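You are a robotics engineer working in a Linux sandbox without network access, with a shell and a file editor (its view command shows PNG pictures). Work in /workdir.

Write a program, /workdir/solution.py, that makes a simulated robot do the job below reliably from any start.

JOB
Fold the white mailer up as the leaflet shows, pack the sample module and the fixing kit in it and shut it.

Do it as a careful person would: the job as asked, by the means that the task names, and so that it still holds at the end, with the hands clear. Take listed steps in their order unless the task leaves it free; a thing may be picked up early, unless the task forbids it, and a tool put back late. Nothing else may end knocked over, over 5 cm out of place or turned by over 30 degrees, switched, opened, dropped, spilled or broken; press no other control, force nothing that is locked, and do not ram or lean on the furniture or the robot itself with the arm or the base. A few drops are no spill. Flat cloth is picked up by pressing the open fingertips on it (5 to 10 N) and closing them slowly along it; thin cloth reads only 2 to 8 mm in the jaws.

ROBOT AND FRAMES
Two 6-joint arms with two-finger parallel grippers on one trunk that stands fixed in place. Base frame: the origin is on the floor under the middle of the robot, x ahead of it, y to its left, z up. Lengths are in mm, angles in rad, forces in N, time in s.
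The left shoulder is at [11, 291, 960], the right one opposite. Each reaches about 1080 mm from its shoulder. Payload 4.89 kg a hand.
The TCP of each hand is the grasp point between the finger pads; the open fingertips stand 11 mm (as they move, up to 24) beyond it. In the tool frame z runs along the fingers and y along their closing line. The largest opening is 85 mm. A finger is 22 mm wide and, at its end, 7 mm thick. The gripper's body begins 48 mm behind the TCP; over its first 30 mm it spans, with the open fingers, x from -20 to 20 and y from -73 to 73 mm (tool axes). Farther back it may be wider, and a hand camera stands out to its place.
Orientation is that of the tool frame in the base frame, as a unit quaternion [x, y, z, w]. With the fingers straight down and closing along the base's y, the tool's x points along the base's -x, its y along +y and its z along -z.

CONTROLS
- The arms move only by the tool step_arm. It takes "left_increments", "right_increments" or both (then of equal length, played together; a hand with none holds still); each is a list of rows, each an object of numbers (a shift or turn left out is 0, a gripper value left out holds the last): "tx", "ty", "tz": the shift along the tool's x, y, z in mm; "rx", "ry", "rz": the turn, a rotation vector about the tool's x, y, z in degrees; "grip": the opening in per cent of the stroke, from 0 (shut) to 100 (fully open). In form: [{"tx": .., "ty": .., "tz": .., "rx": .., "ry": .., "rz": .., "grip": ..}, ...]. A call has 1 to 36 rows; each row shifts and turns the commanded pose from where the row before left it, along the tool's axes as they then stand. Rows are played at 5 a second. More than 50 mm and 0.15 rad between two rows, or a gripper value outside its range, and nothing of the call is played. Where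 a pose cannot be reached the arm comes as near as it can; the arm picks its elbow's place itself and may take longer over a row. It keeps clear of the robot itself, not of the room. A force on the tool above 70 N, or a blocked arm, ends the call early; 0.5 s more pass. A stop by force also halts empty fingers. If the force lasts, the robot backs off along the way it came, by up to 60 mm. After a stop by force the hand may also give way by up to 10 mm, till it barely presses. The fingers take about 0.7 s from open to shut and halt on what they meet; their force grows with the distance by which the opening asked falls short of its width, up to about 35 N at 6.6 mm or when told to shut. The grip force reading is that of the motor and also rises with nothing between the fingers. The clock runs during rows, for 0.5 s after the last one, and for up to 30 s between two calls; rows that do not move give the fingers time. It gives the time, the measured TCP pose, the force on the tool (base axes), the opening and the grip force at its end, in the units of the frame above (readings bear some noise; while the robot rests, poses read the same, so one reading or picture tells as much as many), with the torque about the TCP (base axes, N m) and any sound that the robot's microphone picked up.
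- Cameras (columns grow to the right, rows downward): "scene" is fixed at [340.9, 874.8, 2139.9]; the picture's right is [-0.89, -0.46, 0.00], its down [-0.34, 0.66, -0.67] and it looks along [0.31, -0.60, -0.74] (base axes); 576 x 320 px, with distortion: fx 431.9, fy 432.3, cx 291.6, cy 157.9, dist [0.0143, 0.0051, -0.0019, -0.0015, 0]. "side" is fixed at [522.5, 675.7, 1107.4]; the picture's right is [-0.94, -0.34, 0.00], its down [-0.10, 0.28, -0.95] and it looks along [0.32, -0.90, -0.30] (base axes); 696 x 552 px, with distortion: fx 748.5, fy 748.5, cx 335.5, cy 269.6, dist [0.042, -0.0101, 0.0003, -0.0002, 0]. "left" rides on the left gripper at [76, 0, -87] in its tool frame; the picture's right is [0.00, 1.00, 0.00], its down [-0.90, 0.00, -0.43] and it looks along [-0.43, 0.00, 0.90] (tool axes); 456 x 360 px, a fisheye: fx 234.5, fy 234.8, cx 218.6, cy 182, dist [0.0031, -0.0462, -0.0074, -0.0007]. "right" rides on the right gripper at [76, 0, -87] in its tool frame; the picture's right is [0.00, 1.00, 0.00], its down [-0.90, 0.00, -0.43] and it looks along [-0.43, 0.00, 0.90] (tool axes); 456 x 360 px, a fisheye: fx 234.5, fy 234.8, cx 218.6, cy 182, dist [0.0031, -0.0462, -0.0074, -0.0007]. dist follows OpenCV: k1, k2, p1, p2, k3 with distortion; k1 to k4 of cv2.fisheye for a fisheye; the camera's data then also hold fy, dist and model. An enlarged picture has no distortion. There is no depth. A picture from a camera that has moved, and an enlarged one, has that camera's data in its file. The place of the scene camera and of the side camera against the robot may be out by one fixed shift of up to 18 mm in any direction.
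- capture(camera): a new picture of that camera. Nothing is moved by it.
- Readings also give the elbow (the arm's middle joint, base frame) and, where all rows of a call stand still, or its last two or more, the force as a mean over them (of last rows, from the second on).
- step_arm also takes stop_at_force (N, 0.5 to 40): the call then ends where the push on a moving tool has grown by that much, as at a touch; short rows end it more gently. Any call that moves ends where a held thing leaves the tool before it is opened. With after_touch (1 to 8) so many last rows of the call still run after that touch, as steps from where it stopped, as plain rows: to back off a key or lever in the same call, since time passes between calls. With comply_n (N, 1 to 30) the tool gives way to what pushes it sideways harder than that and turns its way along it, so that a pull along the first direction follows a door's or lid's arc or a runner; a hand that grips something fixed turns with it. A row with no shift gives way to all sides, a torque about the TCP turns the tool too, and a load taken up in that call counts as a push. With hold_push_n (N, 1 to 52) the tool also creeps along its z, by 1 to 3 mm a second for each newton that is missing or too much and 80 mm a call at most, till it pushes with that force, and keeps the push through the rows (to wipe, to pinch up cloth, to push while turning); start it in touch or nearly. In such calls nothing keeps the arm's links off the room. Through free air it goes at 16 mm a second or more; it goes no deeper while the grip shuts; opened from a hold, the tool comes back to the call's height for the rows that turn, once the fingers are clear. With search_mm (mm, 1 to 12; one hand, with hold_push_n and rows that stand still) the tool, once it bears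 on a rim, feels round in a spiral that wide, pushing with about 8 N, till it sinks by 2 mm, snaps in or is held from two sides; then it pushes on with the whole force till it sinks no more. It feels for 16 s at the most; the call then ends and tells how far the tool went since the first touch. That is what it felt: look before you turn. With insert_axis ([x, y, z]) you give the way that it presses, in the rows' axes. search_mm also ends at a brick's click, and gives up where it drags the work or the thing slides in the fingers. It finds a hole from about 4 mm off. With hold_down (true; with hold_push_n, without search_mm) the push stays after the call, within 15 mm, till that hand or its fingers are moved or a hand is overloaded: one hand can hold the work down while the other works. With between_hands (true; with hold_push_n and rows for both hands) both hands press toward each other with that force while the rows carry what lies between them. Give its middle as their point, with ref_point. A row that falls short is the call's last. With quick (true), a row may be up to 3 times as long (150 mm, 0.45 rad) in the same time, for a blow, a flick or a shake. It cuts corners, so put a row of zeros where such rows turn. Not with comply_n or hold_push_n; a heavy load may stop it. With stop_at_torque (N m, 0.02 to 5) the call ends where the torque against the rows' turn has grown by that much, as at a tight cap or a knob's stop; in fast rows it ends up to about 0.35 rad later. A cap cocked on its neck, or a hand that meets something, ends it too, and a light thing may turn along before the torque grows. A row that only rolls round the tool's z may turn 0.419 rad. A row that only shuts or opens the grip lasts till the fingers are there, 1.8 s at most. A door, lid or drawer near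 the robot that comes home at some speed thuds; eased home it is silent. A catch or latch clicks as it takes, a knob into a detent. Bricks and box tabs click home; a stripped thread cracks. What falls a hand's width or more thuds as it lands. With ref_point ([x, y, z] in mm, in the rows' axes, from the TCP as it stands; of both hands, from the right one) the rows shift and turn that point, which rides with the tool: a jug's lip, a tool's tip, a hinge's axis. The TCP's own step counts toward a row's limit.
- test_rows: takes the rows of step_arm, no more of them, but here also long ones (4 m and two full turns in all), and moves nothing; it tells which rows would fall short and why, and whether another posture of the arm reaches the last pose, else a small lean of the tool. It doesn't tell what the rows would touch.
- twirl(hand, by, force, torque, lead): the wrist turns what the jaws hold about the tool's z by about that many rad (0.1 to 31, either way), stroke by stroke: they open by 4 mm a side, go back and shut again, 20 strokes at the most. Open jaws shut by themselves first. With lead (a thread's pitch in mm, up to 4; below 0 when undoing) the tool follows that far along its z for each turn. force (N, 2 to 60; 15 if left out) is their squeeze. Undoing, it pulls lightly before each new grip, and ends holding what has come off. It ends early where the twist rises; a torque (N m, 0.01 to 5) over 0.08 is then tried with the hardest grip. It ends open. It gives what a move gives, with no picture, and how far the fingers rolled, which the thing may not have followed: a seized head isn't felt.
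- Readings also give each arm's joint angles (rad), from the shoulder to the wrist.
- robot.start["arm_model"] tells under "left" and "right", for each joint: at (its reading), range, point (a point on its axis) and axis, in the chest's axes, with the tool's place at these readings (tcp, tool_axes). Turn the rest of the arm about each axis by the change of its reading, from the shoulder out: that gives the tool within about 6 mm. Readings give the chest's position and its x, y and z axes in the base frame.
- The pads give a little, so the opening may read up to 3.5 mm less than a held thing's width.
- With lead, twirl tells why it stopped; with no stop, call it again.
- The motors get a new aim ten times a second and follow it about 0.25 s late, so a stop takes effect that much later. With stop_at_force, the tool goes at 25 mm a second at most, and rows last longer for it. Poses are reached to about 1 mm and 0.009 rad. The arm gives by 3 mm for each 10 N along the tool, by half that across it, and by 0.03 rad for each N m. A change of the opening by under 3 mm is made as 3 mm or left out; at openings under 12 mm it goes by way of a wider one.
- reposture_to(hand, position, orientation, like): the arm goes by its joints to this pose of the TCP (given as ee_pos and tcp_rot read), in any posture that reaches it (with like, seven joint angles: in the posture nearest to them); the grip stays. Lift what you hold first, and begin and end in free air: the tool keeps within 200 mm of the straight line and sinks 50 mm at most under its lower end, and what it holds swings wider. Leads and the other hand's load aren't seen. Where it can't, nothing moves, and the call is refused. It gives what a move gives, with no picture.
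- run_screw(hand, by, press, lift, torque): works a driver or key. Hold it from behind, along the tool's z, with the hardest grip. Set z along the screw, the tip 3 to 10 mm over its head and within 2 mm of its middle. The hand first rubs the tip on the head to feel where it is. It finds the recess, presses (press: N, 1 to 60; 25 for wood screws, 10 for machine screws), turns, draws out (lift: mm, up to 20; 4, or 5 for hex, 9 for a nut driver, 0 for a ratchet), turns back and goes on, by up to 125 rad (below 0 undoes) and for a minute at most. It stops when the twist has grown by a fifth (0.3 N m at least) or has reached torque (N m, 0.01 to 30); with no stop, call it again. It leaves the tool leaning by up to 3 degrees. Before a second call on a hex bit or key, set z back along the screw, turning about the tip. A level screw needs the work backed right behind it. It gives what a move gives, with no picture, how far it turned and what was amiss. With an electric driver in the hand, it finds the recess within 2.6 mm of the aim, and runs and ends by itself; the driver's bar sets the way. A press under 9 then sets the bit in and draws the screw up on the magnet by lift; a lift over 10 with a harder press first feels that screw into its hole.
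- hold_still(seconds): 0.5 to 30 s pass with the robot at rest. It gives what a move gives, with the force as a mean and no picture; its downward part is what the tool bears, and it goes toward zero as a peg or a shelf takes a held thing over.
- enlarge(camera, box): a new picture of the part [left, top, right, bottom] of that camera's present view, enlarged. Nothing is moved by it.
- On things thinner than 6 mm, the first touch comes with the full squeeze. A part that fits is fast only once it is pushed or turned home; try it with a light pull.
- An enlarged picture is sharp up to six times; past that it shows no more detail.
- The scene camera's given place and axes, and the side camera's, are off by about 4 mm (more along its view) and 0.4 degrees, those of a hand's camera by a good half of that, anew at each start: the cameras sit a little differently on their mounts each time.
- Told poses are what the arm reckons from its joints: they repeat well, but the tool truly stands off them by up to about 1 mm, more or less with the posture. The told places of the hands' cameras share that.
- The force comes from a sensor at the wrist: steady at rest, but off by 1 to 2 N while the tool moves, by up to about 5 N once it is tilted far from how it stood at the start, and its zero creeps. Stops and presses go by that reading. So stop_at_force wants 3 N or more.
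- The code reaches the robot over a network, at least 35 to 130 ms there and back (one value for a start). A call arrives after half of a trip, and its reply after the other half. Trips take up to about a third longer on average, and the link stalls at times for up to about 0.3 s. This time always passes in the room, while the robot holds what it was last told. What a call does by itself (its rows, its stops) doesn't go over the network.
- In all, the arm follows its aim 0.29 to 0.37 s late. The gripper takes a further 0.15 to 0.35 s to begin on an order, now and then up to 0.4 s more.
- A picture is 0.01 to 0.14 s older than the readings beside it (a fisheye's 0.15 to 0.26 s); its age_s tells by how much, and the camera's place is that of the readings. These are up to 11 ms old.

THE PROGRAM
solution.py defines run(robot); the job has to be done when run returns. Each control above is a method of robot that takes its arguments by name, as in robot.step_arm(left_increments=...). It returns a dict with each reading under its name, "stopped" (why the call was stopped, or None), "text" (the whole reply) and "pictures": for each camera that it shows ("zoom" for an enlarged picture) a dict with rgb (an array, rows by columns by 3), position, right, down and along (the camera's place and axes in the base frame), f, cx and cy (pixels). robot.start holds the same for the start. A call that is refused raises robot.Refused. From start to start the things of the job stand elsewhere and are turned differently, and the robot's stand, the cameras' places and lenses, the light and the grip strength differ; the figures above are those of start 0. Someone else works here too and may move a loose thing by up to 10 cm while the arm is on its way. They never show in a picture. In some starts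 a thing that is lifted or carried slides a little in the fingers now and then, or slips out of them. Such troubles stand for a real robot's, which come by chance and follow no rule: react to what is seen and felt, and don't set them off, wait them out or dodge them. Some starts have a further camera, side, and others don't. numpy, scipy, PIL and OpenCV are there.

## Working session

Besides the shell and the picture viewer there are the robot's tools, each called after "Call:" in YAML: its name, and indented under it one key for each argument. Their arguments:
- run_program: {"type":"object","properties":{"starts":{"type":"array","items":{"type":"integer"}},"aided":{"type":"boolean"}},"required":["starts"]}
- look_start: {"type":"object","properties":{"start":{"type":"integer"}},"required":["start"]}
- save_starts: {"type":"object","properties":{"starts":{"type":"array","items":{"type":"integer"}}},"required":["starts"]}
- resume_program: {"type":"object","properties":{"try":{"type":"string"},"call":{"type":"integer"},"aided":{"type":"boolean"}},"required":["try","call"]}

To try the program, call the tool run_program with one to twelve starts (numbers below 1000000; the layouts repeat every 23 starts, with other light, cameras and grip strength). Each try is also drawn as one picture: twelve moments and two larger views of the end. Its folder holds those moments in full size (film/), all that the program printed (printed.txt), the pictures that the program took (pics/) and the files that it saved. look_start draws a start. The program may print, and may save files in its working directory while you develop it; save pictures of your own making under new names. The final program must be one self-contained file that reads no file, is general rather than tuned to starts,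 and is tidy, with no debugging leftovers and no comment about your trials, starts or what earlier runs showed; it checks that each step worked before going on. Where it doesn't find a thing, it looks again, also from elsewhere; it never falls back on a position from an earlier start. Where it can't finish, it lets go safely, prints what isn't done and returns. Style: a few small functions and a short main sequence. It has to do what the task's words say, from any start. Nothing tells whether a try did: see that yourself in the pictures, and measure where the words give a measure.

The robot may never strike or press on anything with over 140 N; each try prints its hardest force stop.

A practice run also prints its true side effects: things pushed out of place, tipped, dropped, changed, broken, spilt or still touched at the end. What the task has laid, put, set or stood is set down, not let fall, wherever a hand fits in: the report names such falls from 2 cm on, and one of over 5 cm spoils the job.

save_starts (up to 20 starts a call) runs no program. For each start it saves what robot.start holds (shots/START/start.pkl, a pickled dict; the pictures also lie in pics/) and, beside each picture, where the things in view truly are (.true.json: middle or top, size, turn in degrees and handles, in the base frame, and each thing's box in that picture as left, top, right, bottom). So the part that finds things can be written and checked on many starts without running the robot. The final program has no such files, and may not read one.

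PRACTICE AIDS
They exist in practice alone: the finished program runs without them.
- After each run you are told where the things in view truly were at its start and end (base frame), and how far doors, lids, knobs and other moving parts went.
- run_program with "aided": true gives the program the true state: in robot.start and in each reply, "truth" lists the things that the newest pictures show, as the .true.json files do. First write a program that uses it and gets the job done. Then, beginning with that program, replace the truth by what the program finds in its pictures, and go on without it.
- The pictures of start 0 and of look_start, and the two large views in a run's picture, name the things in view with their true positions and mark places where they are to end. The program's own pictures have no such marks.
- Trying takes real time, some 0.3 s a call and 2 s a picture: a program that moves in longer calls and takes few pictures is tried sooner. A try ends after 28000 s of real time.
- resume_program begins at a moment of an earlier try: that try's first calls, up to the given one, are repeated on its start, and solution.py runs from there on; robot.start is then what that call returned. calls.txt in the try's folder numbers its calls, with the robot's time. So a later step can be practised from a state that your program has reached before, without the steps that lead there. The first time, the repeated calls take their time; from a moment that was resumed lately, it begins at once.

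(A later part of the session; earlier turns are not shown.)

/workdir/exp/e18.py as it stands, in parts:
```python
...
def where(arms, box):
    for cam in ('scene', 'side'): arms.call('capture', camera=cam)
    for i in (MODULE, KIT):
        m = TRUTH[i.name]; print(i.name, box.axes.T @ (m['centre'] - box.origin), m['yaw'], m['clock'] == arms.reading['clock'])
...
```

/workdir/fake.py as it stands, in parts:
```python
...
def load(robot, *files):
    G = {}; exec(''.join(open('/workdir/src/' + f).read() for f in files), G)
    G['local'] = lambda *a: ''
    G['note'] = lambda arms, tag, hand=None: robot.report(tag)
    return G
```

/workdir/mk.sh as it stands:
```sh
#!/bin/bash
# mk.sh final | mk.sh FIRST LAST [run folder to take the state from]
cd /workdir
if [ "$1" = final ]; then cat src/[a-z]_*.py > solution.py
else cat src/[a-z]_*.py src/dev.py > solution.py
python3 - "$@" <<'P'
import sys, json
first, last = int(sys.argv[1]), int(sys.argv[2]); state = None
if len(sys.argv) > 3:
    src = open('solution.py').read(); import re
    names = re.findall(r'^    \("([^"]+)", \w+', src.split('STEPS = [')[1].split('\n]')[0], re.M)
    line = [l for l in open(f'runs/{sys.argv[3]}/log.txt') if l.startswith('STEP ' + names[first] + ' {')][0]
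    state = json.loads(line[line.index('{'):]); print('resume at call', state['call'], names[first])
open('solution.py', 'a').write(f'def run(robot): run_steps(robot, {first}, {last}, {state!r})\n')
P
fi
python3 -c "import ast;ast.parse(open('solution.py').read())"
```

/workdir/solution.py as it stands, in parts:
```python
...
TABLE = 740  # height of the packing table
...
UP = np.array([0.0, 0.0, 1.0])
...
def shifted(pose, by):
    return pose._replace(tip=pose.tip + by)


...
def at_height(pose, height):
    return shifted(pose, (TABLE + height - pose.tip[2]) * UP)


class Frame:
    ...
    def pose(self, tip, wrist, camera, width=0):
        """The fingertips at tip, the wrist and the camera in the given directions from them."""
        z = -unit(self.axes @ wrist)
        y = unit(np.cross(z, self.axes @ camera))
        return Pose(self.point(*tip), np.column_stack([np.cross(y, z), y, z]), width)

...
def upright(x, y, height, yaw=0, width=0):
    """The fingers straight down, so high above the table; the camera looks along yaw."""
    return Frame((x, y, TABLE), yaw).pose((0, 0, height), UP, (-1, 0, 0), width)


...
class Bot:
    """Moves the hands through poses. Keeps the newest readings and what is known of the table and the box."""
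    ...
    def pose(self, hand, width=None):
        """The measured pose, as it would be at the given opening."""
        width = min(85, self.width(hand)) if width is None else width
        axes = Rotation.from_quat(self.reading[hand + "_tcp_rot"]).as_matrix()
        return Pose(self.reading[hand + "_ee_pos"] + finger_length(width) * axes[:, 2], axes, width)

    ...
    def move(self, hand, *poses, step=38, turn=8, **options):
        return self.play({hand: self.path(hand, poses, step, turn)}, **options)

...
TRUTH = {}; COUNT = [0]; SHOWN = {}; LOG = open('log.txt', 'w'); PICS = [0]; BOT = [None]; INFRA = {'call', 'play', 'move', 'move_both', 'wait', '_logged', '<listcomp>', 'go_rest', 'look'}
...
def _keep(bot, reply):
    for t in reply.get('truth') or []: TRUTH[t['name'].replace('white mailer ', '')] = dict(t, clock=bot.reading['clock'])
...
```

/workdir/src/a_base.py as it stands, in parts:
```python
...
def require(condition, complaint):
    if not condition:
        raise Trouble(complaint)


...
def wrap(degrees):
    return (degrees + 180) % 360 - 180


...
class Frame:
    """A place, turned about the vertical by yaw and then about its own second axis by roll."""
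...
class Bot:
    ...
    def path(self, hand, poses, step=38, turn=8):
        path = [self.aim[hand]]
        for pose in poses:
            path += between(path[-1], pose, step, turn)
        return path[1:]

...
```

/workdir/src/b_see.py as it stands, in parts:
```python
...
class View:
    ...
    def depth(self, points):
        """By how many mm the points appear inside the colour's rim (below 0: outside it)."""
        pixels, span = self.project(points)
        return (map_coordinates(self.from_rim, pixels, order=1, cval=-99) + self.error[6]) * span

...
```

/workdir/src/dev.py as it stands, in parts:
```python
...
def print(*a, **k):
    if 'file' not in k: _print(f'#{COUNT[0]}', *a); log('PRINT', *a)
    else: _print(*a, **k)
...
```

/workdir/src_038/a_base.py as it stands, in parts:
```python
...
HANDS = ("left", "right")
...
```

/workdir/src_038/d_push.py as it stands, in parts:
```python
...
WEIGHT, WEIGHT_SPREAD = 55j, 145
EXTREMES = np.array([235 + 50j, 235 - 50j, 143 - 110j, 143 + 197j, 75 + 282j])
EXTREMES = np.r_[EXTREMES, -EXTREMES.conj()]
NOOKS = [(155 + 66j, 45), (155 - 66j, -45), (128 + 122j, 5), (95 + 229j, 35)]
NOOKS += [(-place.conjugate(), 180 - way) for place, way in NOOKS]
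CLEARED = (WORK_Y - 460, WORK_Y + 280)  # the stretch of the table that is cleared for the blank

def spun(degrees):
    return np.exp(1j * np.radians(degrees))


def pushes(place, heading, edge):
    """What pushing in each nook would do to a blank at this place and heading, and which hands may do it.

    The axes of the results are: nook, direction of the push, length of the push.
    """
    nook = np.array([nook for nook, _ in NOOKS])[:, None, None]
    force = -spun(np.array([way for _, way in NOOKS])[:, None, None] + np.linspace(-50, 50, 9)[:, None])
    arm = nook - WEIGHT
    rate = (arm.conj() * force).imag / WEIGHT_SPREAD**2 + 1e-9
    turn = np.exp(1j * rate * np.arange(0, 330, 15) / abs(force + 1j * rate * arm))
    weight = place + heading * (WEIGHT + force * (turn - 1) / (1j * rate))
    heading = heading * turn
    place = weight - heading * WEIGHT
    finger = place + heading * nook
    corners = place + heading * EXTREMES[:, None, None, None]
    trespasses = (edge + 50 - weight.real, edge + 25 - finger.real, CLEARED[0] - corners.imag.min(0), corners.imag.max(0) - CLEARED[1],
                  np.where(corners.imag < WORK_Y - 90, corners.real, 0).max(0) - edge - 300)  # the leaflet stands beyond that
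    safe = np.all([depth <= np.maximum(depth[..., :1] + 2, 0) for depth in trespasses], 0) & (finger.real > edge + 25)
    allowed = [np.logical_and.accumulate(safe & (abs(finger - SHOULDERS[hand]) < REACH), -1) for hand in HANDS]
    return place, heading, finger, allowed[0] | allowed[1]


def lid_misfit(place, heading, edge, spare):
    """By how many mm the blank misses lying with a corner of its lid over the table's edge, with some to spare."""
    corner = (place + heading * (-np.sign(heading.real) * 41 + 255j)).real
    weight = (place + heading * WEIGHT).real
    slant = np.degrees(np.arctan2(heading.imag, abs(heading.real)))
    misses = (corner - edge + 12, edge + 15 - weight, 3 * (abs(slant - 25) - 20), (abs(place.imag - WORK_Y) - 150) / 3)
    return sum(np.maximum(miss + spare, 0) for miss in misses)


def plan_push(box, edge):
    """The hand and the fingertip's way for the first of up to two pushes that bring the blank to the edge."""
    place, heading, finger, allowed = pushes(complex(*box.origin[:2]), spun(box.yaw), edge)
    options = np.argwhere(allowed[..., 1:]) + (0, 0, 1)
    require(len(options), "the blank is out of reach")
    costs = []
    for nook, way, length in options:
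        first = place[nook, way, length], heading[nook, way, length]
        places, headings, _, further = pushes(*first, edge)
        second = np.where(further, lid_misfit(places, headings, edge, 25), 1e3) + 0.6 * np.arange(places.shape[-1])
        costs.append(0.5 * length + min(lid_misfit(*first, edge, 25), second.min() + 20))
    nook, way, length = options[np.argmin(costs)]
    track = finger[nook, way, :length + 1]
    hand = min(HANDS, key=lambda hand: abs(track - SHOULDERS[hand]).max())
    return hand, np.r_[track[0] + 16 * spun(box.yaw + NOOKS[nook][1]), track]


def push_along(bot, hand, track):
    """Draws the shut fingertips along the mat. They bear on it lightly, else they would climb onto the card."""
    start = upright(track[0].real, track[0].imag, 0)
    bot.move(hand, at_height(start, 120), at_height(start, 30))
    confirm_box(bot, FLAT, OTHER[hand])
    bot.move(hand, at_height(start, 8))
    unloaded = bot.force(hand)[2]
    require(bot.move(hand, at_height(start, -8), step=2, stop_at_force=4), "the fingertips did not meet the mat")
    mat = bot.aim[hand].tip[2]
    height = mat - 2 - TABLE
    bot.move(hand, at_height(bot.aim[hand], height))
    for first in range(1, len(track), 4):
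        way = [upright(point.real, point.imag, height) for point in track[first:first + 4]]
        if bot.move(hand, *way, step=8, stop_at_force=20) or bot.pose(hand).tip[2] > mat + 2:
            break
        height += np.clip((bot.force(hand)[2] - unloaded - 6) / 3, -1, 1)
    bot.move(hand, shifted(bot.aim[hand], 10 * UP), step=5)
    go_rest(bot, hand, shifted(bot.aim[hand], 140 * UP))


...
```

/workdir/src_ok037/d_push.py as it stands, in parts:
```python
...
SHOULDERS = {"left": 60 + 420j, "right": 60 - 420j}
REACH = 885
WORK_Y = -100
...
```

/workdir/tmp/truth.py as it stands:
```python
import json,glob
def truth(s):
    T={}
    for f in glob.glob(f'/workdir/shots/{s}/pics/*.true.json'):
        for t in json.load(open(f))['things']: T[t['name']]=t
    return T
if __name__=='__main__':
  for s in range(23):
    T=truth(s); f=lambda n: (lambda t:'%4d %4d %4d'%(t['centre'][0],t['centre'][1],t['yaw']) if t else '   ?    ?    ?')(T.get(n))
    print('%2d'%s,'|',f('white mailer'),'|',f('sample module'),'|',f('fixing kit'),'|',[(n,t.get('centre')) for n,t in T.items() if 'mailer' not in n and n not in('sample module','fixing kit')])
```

```bash
cd /workdir && python3 - <<'E'
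p='/workdir/src/d_push.py'; s=open(p).read()
old=s[s.index('def pushes('):s.index('def lid_misfit')]
new='''def pushes(place, heading, edge):
    """Where pushing in each nook would take blanks at these places and headings, the finger's way, and the cost of it.

    The axes of the results are: blank, nook, direction of the push, length of the push.
    """
    nook, opening = (np.array(column)[:, None, None] for column in zip(*NOOKS))
    slant, length = np.linspace(-48, 48, 7)[:, None], np.arange(0, 330, 15)
    force, arm = -spun(opening + slant), nook - WEIGHT
    rate = (arm.conj() * force).imag / WEIGHT_SPREAD**2 + 1e-9
    turn = np.exp(1j * rate * length / abs(force + 1j * rate * arm))
    place, heading = np.reshape([place, heading], (2, -1, 1, 1, 1))
    weight = place + heading * (WEIGHT + force * (turn - 1) / (1j * rate))
    heading = heading * turn
    place = weight - heading * WEIGHT
    finger = place + heading * nook
    corners = place + heading * EXTREMES.reshape(-1, 1, 1, 1, 1)
    trespasses = (edge + 50 - weight.real, CLEARED[0] - corners.imag.min(0), corners.imag.max(0) - CLEARED[1],
                  np.where(corners.imag < WORK_Y - 90, corners.real, 0).max(0) - edge - 300)  # the leaflet stands beyond that
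    safe = np.all([depth <= np.maximum(depth[..., :1] + 2, 0) for depth in trespasses], 0) & (finger.real > edge + 25)
    allowed = [np.logical_and.accumulate(safe & (abs(finger - SHOULDERS[hand]) < REACH), -1) for hand in HANDS]
    overhang = np.maximum(edge - corners.real, 0)
    comeback = (np.maximum.accumulate(overhang, -1) - overhang).max(0)  # card that hangs over may catch on the edge
    cost = 1 + length / 500 + (slant / 100) ** 2 + comeback / 30
    return place, heading, finger, np.where((allowed[0] | allowed[1]) & (length > 0), cost, np.inf)


'''
s=s.replace(old,new)
old=s[s.index('def plan_push('):s.index('def push_along')]
new='''def plan_push(box, edge, shunned=None):
    """The nook and the fingertip's way for the first of a few pushes that bring the blank to the edge."""
    place, heading, finger, cost = pushes(complex(*box.origin[:2]), spun(box.yaw), edge)
    cost[0, np.arange(len(NOOKS)) == shunned] += 2
    require(np.isfinite(cost).any(), "the blank is out of reach")
    first, plans = np.arange(cost.size).reshape(cost.shape), []
    for _ in range(4):
        place, heading, first, cost = (np.broadcast_to(part, cost.shape)[np.isfinite(cost)] for part in (place, heading, first, cost))
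        if not len(cost) or plans and cost.min() > min(plans)[0]:
            break
        misfit = lid_misfit(place, heading, edge, 25)
        total = cost + misfit / 40 + 3 * (lid_misfit(place, heading, edge, 6) > 0)
        plans.append((total.min(), first[total.argmin()]))
        order = np.argsort(cost + misfit / 300)
        cells = np.round([place.real / 30, place.imag / 40, np.angle(heading, deg=True) / 10]).T @ (1e6, 1e3, 1)
        kept = order[np.sort(np.unique(cells[order], return_index=True)[1])[:200]]
        place, heading, _, further = pushes(place[kept], heading[kept], edge)
        first, cost = first[kept].reshape(-1, 1, 1, 1), cost[kept].reshape(-1, 1, 1, 1) + further
    _, nook, slant, length = np.unravel_index(min(plans)[1], finger.shape)
    track = finger[0, nook, slant, :length + 1]
    return nook, np.r_[track[0] + 16 * spun(box.yaw + NOOKS[nook][1]), track]


'''
s=s.replace(old,new)
open(p,'w').write(s)
E
cat > tmp/p1.py <<'E'
import sys,types,glob,time; sys.path[:0]=['.','tmp']
import numpy as np
from truth import truth
G={}; exec(''.join(open(f).read() for f in sorted(glob.glob('src/[a-z]_*.py'))),G); g=types.SimpleNamespace(**G)
rng=np.random.default_rng(int(sys.argv[1])); N=[]; L=[]; t0=time.time(); fin=[]; CB=0
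for s in list(range(23))*int(sys.argv[2]):
    T=truth(s)['white mailer']; edge=642 if s in (3,6,19) else 593
    p=complex(*T['centre'][:2]); yaw=T['yaw']
    if rng.random()<float(sys.argv[3]): p+=rng.uniform(0,100)*np.exp(2j*np.pi*rng.random()); yaw+=rng.normal()*10; p=complex(max(p.real,edge+80),p.imag)
    p0=(round(p.real-edge),round(p.imag),round(yaw)); hist=[]; l=0
    for n in range(9):
        if g.lid_misfit(p,g.spun(yaw),edge,0)==0: break
        try: nook,track=g.plan_push(g.Frame((p.real,p.imag,740),yaw),edge)
        except g.Trouble: n=9; break
        P,h,fi,c=g.pushes(p,g.spun(yaw),edge); k=np.unravel_index(np.argmin(abs(fi-track[-1])+abs(fi[...,:1]-track[1])),fi.shape)
        cb=c[k]>2; CB+=cb
        d=g.wrap(np.angle(h[k],deg=True)-yaw)*(1+.1*rng.normal())+np.sign(g.wrap(np.angle(h[k],deg=True)-yaw))*rng.normal()*len(track)/8; yaw=g.wrap(yaw+d); p=track[-1]-g.spun(yaw)*g.NOOKS[nook][0]+3*complex(*rng.normal(size=2))
        hist.append((round(p.real-edge),round(p.imag),round(yaw))+(('cb',) if cb else ())); l+=len(track)
    N.append(n); L.append(l); fin.append((p.real-edge,p.imag,abs(g.wrap(yaw-90))))
    if n>4: print(s,p0,hist)
print(np.bincount(N),np.mean(L),(time.time()-t0)/sum(N),'comebacks',CB); print(np.percentile(fin,[0,5,50,95,100],axis=0).round())
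E
(python3 tmp/p1.py 1 3 0 & python3 tmp/p1.py 2 3 1; wait) 2>&1 | cut -c1-260
```

```text
15 (101, -191, -94) [(44, -268, -75), (42, -234, -24, 'cb'), (45, -180, -9), (48, -164, -4), (58, -123, 12, 'cb')]
0 (180, -132, -105) [(160, -8, -131), (154, 28, -142), (122, -10, -134), (119, -146, -143), (45, -161, 174, 'cb')]
10 (196, -267, -159) [(197, -249, -160), (198, -232, -160), (196, -213, -160), (193, -187, -163), (98, -85, 159)]
14 (110, -163, -90) [(77, -228, -65), (64, -77, -15, 'cb'), (74, -108, -13), (56, -119, 1), (67, -88, 15, 'cb')]
15 (101, -191, -94) [(55, -264, -74), (57, -252, -56), (89, -233, -44), (43, -106, 4, 'cb'), (48, -98, 11)]
19 (153, -124, -105) [(153, -107, -104), (143, 22, -154), (141, 62, -163), (144, 73, -166)]
4 (158, -179, -104) [(100, -111, -137), (-9, -181, -173, 'cb'), (-11, -193, -176), (-6, -200, -178), (-2, -204, -180), (4, -211, 177), (5, -213, 175), (4, -220, 173), (8, -224, 170)]
9 (141, -257, -104) [(99, -124, -138), (25, -171, -179, 'cb'), (19, -176, 178), (25, -183, 176), (24, -187, 173)]
10 (196, -267, -159) [(200, -251, -159), (199, -234, -160), (200, -223, -162), (203, -203, -166), (72, -96, 162)]
14 (110, -163, -90) [(59, -224, -70), (41, -251, -62), (47, -137, -17, 'cb'), (37, -141, -15), (70, -67, 10, 'cb')]
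19 (153, -124, -105) [(156, -108, -105), (126, -11, -132), (99, -52, -124), (98, -39, -126), (51, 39, -142), (101, 1, -162, 'cb'), (67, 3, 167, 'cb')]
22 (259, -341, 39) [(238, -301, 20), (203, -238, -7), (208, -231, -9), (201, -224, -16), (108, -72, -5), (66, -122, 12)]
[ 0  6 29 15  7  8  1  1  1  1] 36.405797101449274 0.10851660212456891 comebacks 31
[[   8. -224.   49.]
 [  44. -169.   59.]
 [  68. -122.   75.]
 [ 111.   19.   83.]
 [ 166.   73.  104.]]
11 (261, -366, -81) [(259, -277, -105), (186, -128, -160), (190, -121, -164), (191, -118, -166), (115, -15, 152)]
19 (113, -65, -132) [(114, -151, -137), (78, -3, -162), (85, 27, -165), (37, 11, 176, 'cb'), (40, 3, 172)]
13 (157, -387, 4) [(88, -294, 35), (81, -308, 34), (73, -321, 35), (70, -331, 33), (67, -346, 32), (65, -356, 29)]
15 (117, -177, -99) [(112, -135, -101), (79, -75, -119), (84, -39, -126), (62, 24, -142), (108, -41, -160, 'cb'), (47, -49, 170, 'cb')]
10 (249, -251, -145) [(263, -69, 177), (267, -62, 174), (236, 11, 146), (211, -4, 127), (187, -24, 137)]
19 (173, -126, -97) [(108, 50, -139), (93, -5, -133), (88, -27, -128), (59, 27, -140), (96, -26, -158, 'cb'), (75, -45, 164, 'cb')]
[ 0  7 24 25  7  3  2  0  0  1] 36.15942028985507 0.11622102236010365 comebacks 37
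[[  29. -356.   47.]
 [  44. -178.   54.]
 [  75. -118.   75.]
 [ 120.    3.   82.]
 [ 187.   24.   83.]]
```

```bash
cd /workdir && ./mk.sh 0 1 && cat >> solution.py <<'E'
def run(robot):
    bot = Bot(robot); _keep(bot, robot.start)
    hand = 'right'
    bot.aim[hand] = at_height(bot.pose(hand, 0), bot.pose(hand, 0).tip[2] - TABLE - 2)
    height = bot.aim[hand].tip[2] - TABLE
    def go(tag, a, b, step=8, yaw=0):
        bot.move(hand, shifted(bot.aim[hand], 15 * UP), upright(*a, 12, yaw)); bot.move(hand, upright(*a, height, yaw), step=3)
        try: r = bot.move(hand, upright(*b, height, yaw), step=step, stop_at_force=15)
        except Trouble as e: r = str(e)[:70]
        m = TRUTH['white mailer']
        print(tag, r, bot.pose(hand).tip, bot.force(hand), np.array(m['centre']), round(m['yaw'], 1))
    go('bare +x', (620, -440), (700, -440))
    go('bare +x+y', (620, -470), (680, -410))
    go('bare +x+y', (620, -470), (680, -410), 5)
    go('bare +x-y', (620, -410), (680, -470))
    go('ear +x', (622, -300), (650, -300))
    go('ear +x', (622, -300), (660, -300))
    go('ear +x slow', (622, -300), (670, -300), 2)
    go('ear +x', (640, -295), (690, -295))
    go('ear +x', (660, -290), (720, -290))
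E
```

```text
(no output)
```

Call:
resume_program:
  try: "038_start22"
  call: 75
  aided: true

```text
start 22: the program ran to its end; ended at 136 s after 27 calls; force stops 1, the hardest at 70 N; side effects: sp box left front ear is still touched; picture: runs/042_start22/film.png
truly, at the start (base frame, mm): white mailer middle [852.0, -341.0, 741.0], turned 39.0 degrees; sample module middle [889.0, 206.0, 752.0], turned -161.0 degrees; white mailer inside top [850.0, -338.0, 743.0], turned 39.0 degrees; fixing kit middle [705.0, -621.0, 749.0], turned -3.0 degrees; white mailer left inner wall middle [696.0, -469.0, 741.0], turned to 0.0 degrees (shut 90.0, open 0.0); white mailer left wall top middle [723.0, -447.0, 741.0], turned to 0.0 degrees (shut 90.0, open 0.0); white mailer left back ear middle [706.0, -351.0, 741.0], turned to 0.0 degrees (shut 90.0, open 0.0); white mailer left lid wing middle [658.0, -279.0, 741.0], turned to 0.0 degrees (shut 90.0, open 0.0); white mailer tuck flap middle [692.0, -146.0, 741.0], turned to -0.0 degrees (shut 90.0, open 0.0); white mailer left outer wall middle [751.0, -424.0, 741.0], turned to -0.0 degrees (shut 90.0, open 0.0); white mailer lid middle [744.0, -208.0, 741.0], turned to -0.0 degrees (shut 90.0, open 0.0); white mailer left front ear middle [814.0, -482.0, 741.0], turned to -0.0 degrees (shut 90.0, open 0.0); white mailer right lid wing middle [829.0, -138.0, 741.0], turned to 0.0 degrees (shut 90.0, open 0.0); white mailer back wall middle [797.0, -274.0, 741.0], turned to -0.0 degrees (shut 90.0, open 0.0)
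truly, at the end (base frame, mm): white mailer middle [793.0, -241.0, 742.0], turned -6.0 degrees; sample module middle [812.0, 270.0, 752.0], turned -180.0 degrees; white mailer inside top [794.0, -237.0, 743.0], turned -6.0 degrees; fixing kit middle [705.0, -621.0, 749.0], turned -3.0 degrees; white mailer left front ear middle [667.0, -314.0, 741.0], turned to -0.0 degrees (shut 90.0, open 0.0); white mailer left outer wall middle [663.0, -228.0, 742.0], turned to 0.0 degrees (shut 90.0, open 0.0); white mailer left wall top middle [627.0, -225.0, 742.0], turned to -0.0 degrees (shut 90.0, open 0.0); white mailer left inner wall middle [592.0, -221.0, 742.0], turned to 0.1 degrees (shut 90.0, open 0.0); white mailer front wall middle [785.0, -327.0, 742.0], turned to 0.0 degrees (shut 90.0, open 0.0); white mailer left back ear middle [683.0, -145.0, 742.0], turned to 0.0 degrees (shut 90.0, open 0.0); white mailer back wall middle [802.0, -155.0, 742.0], turned to -0.0 degrees (shut 90.0, open 0.0); white mailer left lid wing middle [699.0, -59.0, 742.0], turned to 0.0 degrees (shut 90.0, open 0.0); white mailer right front ear middle [903.0, -337.0, 742.0], turned to 0.0 degrees (shut 90.0, open 0.0); white mailer right outer wall middle [924.0, -253.0, 742.0], turned to 0.0 degrees (shut 90.0, open 0.0); white mailer lid middle [810.0, -70.0, 741.0], turned to 0.0 degrees (shut 90.0, open 0.0); white mailer right back ear middle [920.0, -168.0, 742.0], turned to 0.0 degrees (shut 90.0, open 0.0)
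truly, parts that move: white mailer left inner wall turns from 90 (shut) to 0 (open) degrees: 0 at the start, 0 to 0.1 on the way, 0.1 at the end; white mailer left wall top turns from 90 (shut) to 0 (open) degrees: 0 at the start, 0 to 0 on the way, -0 at the end; white mailer left back ear turns from 90 (shut) to 0 (open) degrees: 0 at the start, 0 to 0 on the way, 0 at the end; white mailer left lid wing turns from 90 (shut) to 0 (open) degrees: 0 at the start, 0 to 0 on the way, 0 at the end; white mailer tuck flap turns from 90 (shut) to 0 (open) degrees: -0 at the start, -0 to -0 on the way, -0 at the end; white mailer left outer wall turns from 90 (shut) to 0 (open) degrees: -0 at the start, -0 to -0 on the way, 0 at the end; white mailer lid turns from 90 (shut) to 0 (open) degrees: -0 at the start, -0 to -0 on the way, 0 at the end; white mailer left front ear turns from 90 (shut) to 0 (open) degrees: -0 at the start, -0.1 to -0 on the way, -0 at the end
#3 bare +x True [ 623.  -439.9  740. ] [2.6 1.1 3.2] [ 793. -241.  742.] -6.0
#6 bare +x+y True [ 621. -468.  740.] [0.1 1.7 0.7] [ 793. -241.  742.] -6.0
#9 bare +x+y True [ 623.  -467.2  739.9] [3.3 4.3 5.4] [ 793. -241.  742.] -6.0
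#12 bare +x-y True [ 622.2 -412.4  740. ] [ 2.2 -1.1  3.5] [ 793. -241.  742.] -6.0
#15 ear +x stopped in row 3 (right hand): the force on the tool passed its limit  [ 629.3 -298.8  739.8] [2.8 2.4 3.9] [ 793. -241.  742.] -6.0
#18 ear +x True [ 624.4 -300.3  739.8] [3.4 1.  4.8] [ 793. -241.  742.] -6.0
#21 ear +x slow True [ 624.9 -299.7  740. ] [2.3 2.3 3.5] [ 793. -241.  742.] -6.0
#24 ear +x False [ 687.3 -294.8  743. ] [-8.1  1.4 15. ] [ 793. -241.  742.] -6.0
#27 ear +x True [ 661.8 -290.1  742.8] [1.3 0.9 3.9] [ 793. -241.  742.] -6.0
```

```bash
cd /workdir && cat tmp/truth.py; ls shots | wc -l; python3 - <<'E'
import sys, json, glob, numpy as np, cv2, pickle
sys.path.insert(0,'tmp')
from truth import truth
print(truth(0).keys())
ims=[]
for s in range(23):
    d=pickle.load(open(f'shots/{s}/start.pkl','rb')); c=d['pictures']['scene']
    xs,ys=np.arange(560,1300,3.),np.arange(-950,500,3.)
    P=np.stack(np.meshgrid(xs,ys,[740.],indexing='ij'),-1)[:,:,0]-c['position']
    L=P@np.column_stack([c['right'],c['down'],c['along']])
    px,_=cv2.projectPoints(L.reshape(-1,3),np.zeros(3),np.zeros(3),np.array([[c['f'],0,c['cx']],[0,c.get('fy',c['f']),c['cy']],[0,0,1.]]),np.array(c.get('dist',[0]*5),float))
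    px=px.reshape(len(xs),len(ys),2).astype(np.float32)
    im=cv2.remap(np.ascontiguousarray(c['rgb'][...,::-1]),px[...,0],px[...,1],cv2.INTER_LINEAR)
    e=642 if s in(3,6,19) else 593
    f=lambda x,y:(int((y+950)/3),int((x-560)/3))
    cv2.polylines(im,[np.array([f(e,-520),f(e+300,-520),f(e+300,-150),f(e+600,-150),f(e+600,220),f(e,220)])],True,(0,0,255))
    im=np.ascontiguousarray(im[::-1,::-1]); cv2.putText(im,str(s),(3,14),0,.5,(0,255,255)); ims.append(im)
ims.append(ims[0]*0)
cv2.imwrite('tmp/a.png',np.vstack([np.hstack(ims[i:i+4]) for i in range(0,24,4)]))
E
```

```text
import json,glob
def truth(s):
    T={}
    for f in glob.glob(f'/workdir/shots/{s}/pics/*.true.json'):
        for t in json.load(open(f))['things']: T[t['name']]=t
    return T
if __name__=='__main__':
  for s in range(23):
    T=truth(s); f=lambda n: (lambda t:'%4d %4d %4d'%(t['centre'][0],t['centre'][1],t['yaw']) if t else '   ?    ?    ?')(T.get(n))
    print('%2d'%s,'|',f('white mailer'),'|',f('sample module'),'|',f('fixing kit'),'|',[(n,t.get('centre')) for n,t in T.items() if 'mailer' not in n and n not in('sample module','fixing kit')])
45
dict_keys(['white mailer', 'sample module', 'white mailer inside', 'fixing kit', 'white mailer left front ear', 'white mailer right front ear', 'white mailer right inner wall', 'white mailer right wall top', 'white mailer right outer wall', 'white mailer front wall', 'white mailer left outer wall', 'white mailer left wall top', 'white mailer left inner wall', 'white mailer right back ear', 'white mailer left back ear'])
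```

View /workdir/tmp/a.png

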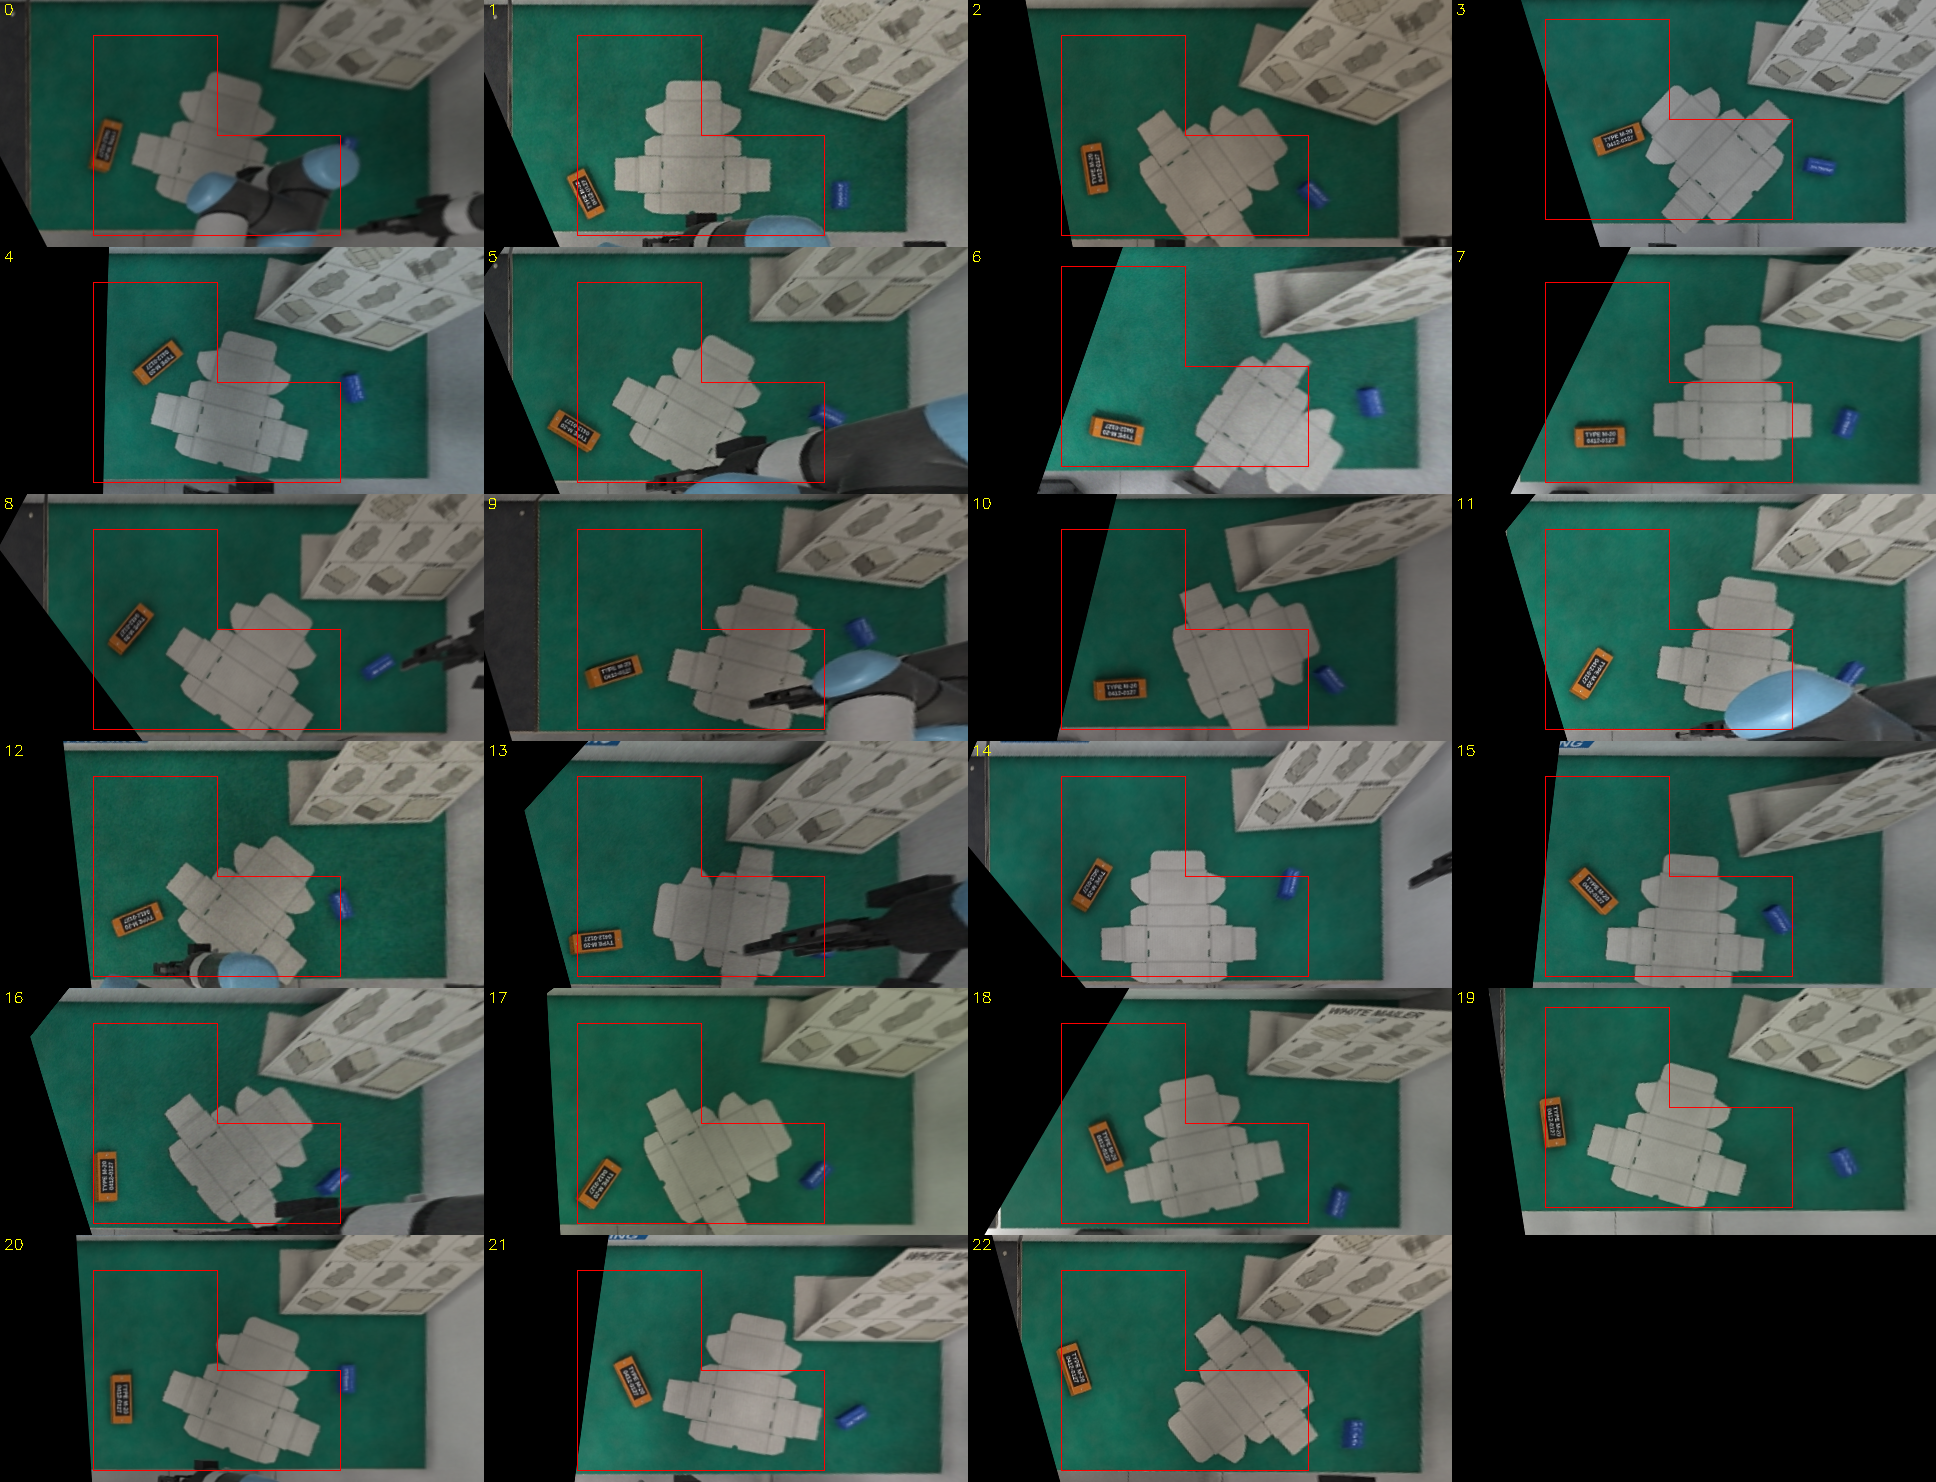

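```bash
cd /workdir && python3 - <<'E'
p='/workdir/src/d_push.py'; s=open(p).read()
old=s[s.index('    trespasses = '):s.index('def lid_misfit')]
new='''    trespasses = (edge + 50 - weight.real, CLEARED["right"] - corners.imag.min(0), corners.imag.max(0) - CLEARED["left"],
                  np.minimum(corners.real - edge - 365, WORK_Y - 150 - corners.imag).max(0))  # the leaflet's corner of the table
    safe = np.all([depth <= np.maximum(depth[..., :1] + 2, 0) for depth in trespasses], 0) & (finger.real > edge + 25)
    track = np.concatenate([(finger + 16 * heading * spun(opening))[..., :1], finger], -1)
    allowed = np.logical_and.accumulate(safe & np.any([can_draw(hand, track) for hand in HANDS], 0), -1)
    return place, heading, track, np.where(allowed & (length > 20), 1 + length / 500 + (slant / 100) ** 2, np.inf)


'''
s=s.replace(old,new)
s=s.replace('''def pushes(''','''def can_draw(hand, track):
    """How far along the track the hand gets. Fingertips that are slid away from their shoulder dig into the mat."""
    distance = abs(track - SHOULDERS[hand])
    return np.logical_and.accumulate((distance[..., 1:] < REACH) & (np.diff(distance) < 5), -1)


def pushes(''')
s=s.replace('CLEARED = (WORK_Y - 460, WORK_Y + 280)','CLEARED = {"left": WORK_Y + 290, "right": WORK_Y - 520}')
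old=s[s.index('def plan_push('):s.index('def push_along')]
new=old.replace("def plan_push(box, edge, shunned=None):","def plan_push(box, edge):").replace("The nook and","The hand and").replace("    cost[0, np.arange(len(NOOKS)) == shunned] += 2\n","").replace("place, heading, finger, cost = pushes","place, heading, tracks, cost = pushes")
new=new[:new.index("    _, nook, slant")]+'''    *way, length = np.unravel_index(min(plans)[1], tracks[..., 1:].shape)
    track = tracks[tuple(way)][:length + 2]
    return min(HANDS, key=lambda hand: (not can_draw(hand, track).all(), abs(track - SHOULDERS[hand]).max())), track


'''
s=s.replace(old,new)
open(p,'w').write(s)
p='/workdir/tmp/p1.py'; s=open(p).read()
s=s.replace("k=np.unravel_index(np.argmin(abs(fi-track[-1])+abs(fi[...,:1]-track[1])),fi.shape)","fi=fi[...,1:]; k=np.unravel_index(np.argmin(abs(fi-track[-1])+abs(fi[...,:1]-track[1])),fi.shape); nook=k[1]")
open(p,'w').write(s)
E
(python3 tmp/p1.py 1 4 0 & python3 tmp/p1.py 2 4 1; wait) 2>&1 | cut -c1-260
```

```text
3 (169, -299, -44) [(176, -367, -16), (174, -390, -13)]
10 (196, -267, -159) []
17 (176, -137, -152) []
10 (196, -267, -159) []
17 (176, -137, -152) []
10 (196, -267, -159) []
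17 (176, -137, -152) []
5 (155, -117, -119) [(109, -49, -135), (104, -145, -141), (18, -189, 178), (30, -215, 172), (31, -232, 166), (29, -222, 172), (36, -230, 167), (26, -208, 172)]
10 (196, -267, -159) []
17 (176, -137, -152) []
19 (153, -124, -105) [(104, 37, -142), (58, -103, -131), (99, -202, -150), (129, -252, -167), (77, -223, 161), (67, -150, 166)]
20 (167, -234, -111) [(130, -109, -131), (176, -225, -152), (151, -260, -150), (173, -216, -159), (99, -126, 157)]
[ 0  8 33 31  8  1  1  0  1  9] 34.380434782608695 0.04468937223172906 comebacks 0
[[  25. -390.   51.]
 [  51. -235.   56.]
 [  83. -136.   72.]
 [ 176.    1.  111.]
 [ 196.   15.  118.]]
10 (287, -300, -142) [(290, -194, 173), (294, -215, 177)]
13 (207, -296, 0) []
16 (196, -182, -159) []
19 (140, -98, -117) [(154, 4, -163), (175, 29, -170), (194, 86, 169), (205, 60, 170), (202, 73, 165), (188, 47, 179), (204, 53, 173), (205, 65, 168), (208, 53, 172)]
21 (209, -378, -102) [(166, -252, -158), (120, -221, -161), (91, -231, -175), (113, -287, 164), (89, -144, 147)]
2 (180, -128, -155) []
3 (172, -213, -40) [(131, -139, -56), (137, -209, -29), (126, -138, -26), (60, -97, -47), (93, -250, -37), (59, -153, 13)]
7 (247, -292, -105) [(167, -144, -154)]
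10 (122, -287, -170) [(66, -277, 157), (59, -221, 161)]
22 (325, -291, 47) [(318, -311, 80), (323, -290, 77), (319, -313, 74), (277, -170, 86), (154, -124, 34)]
10 (199, -227, -154) []
13 (270, -359, 8) []
16 (232, -215, -154) []
17 (176, -114, -155) []
3 (218, -384, -32) []
13 (273, -331, -13) []
[ 0  3 29 37  7  2  1  0  1 12] 34.858695652173914 0.04475345094519925 comebacks 0
[[  30. -384.   50.]
 [  37. -223.   54.]
 [  82. -126.   73.]
 [ 213.   25.  115.]
 [ 294.   53.  122.]]
```

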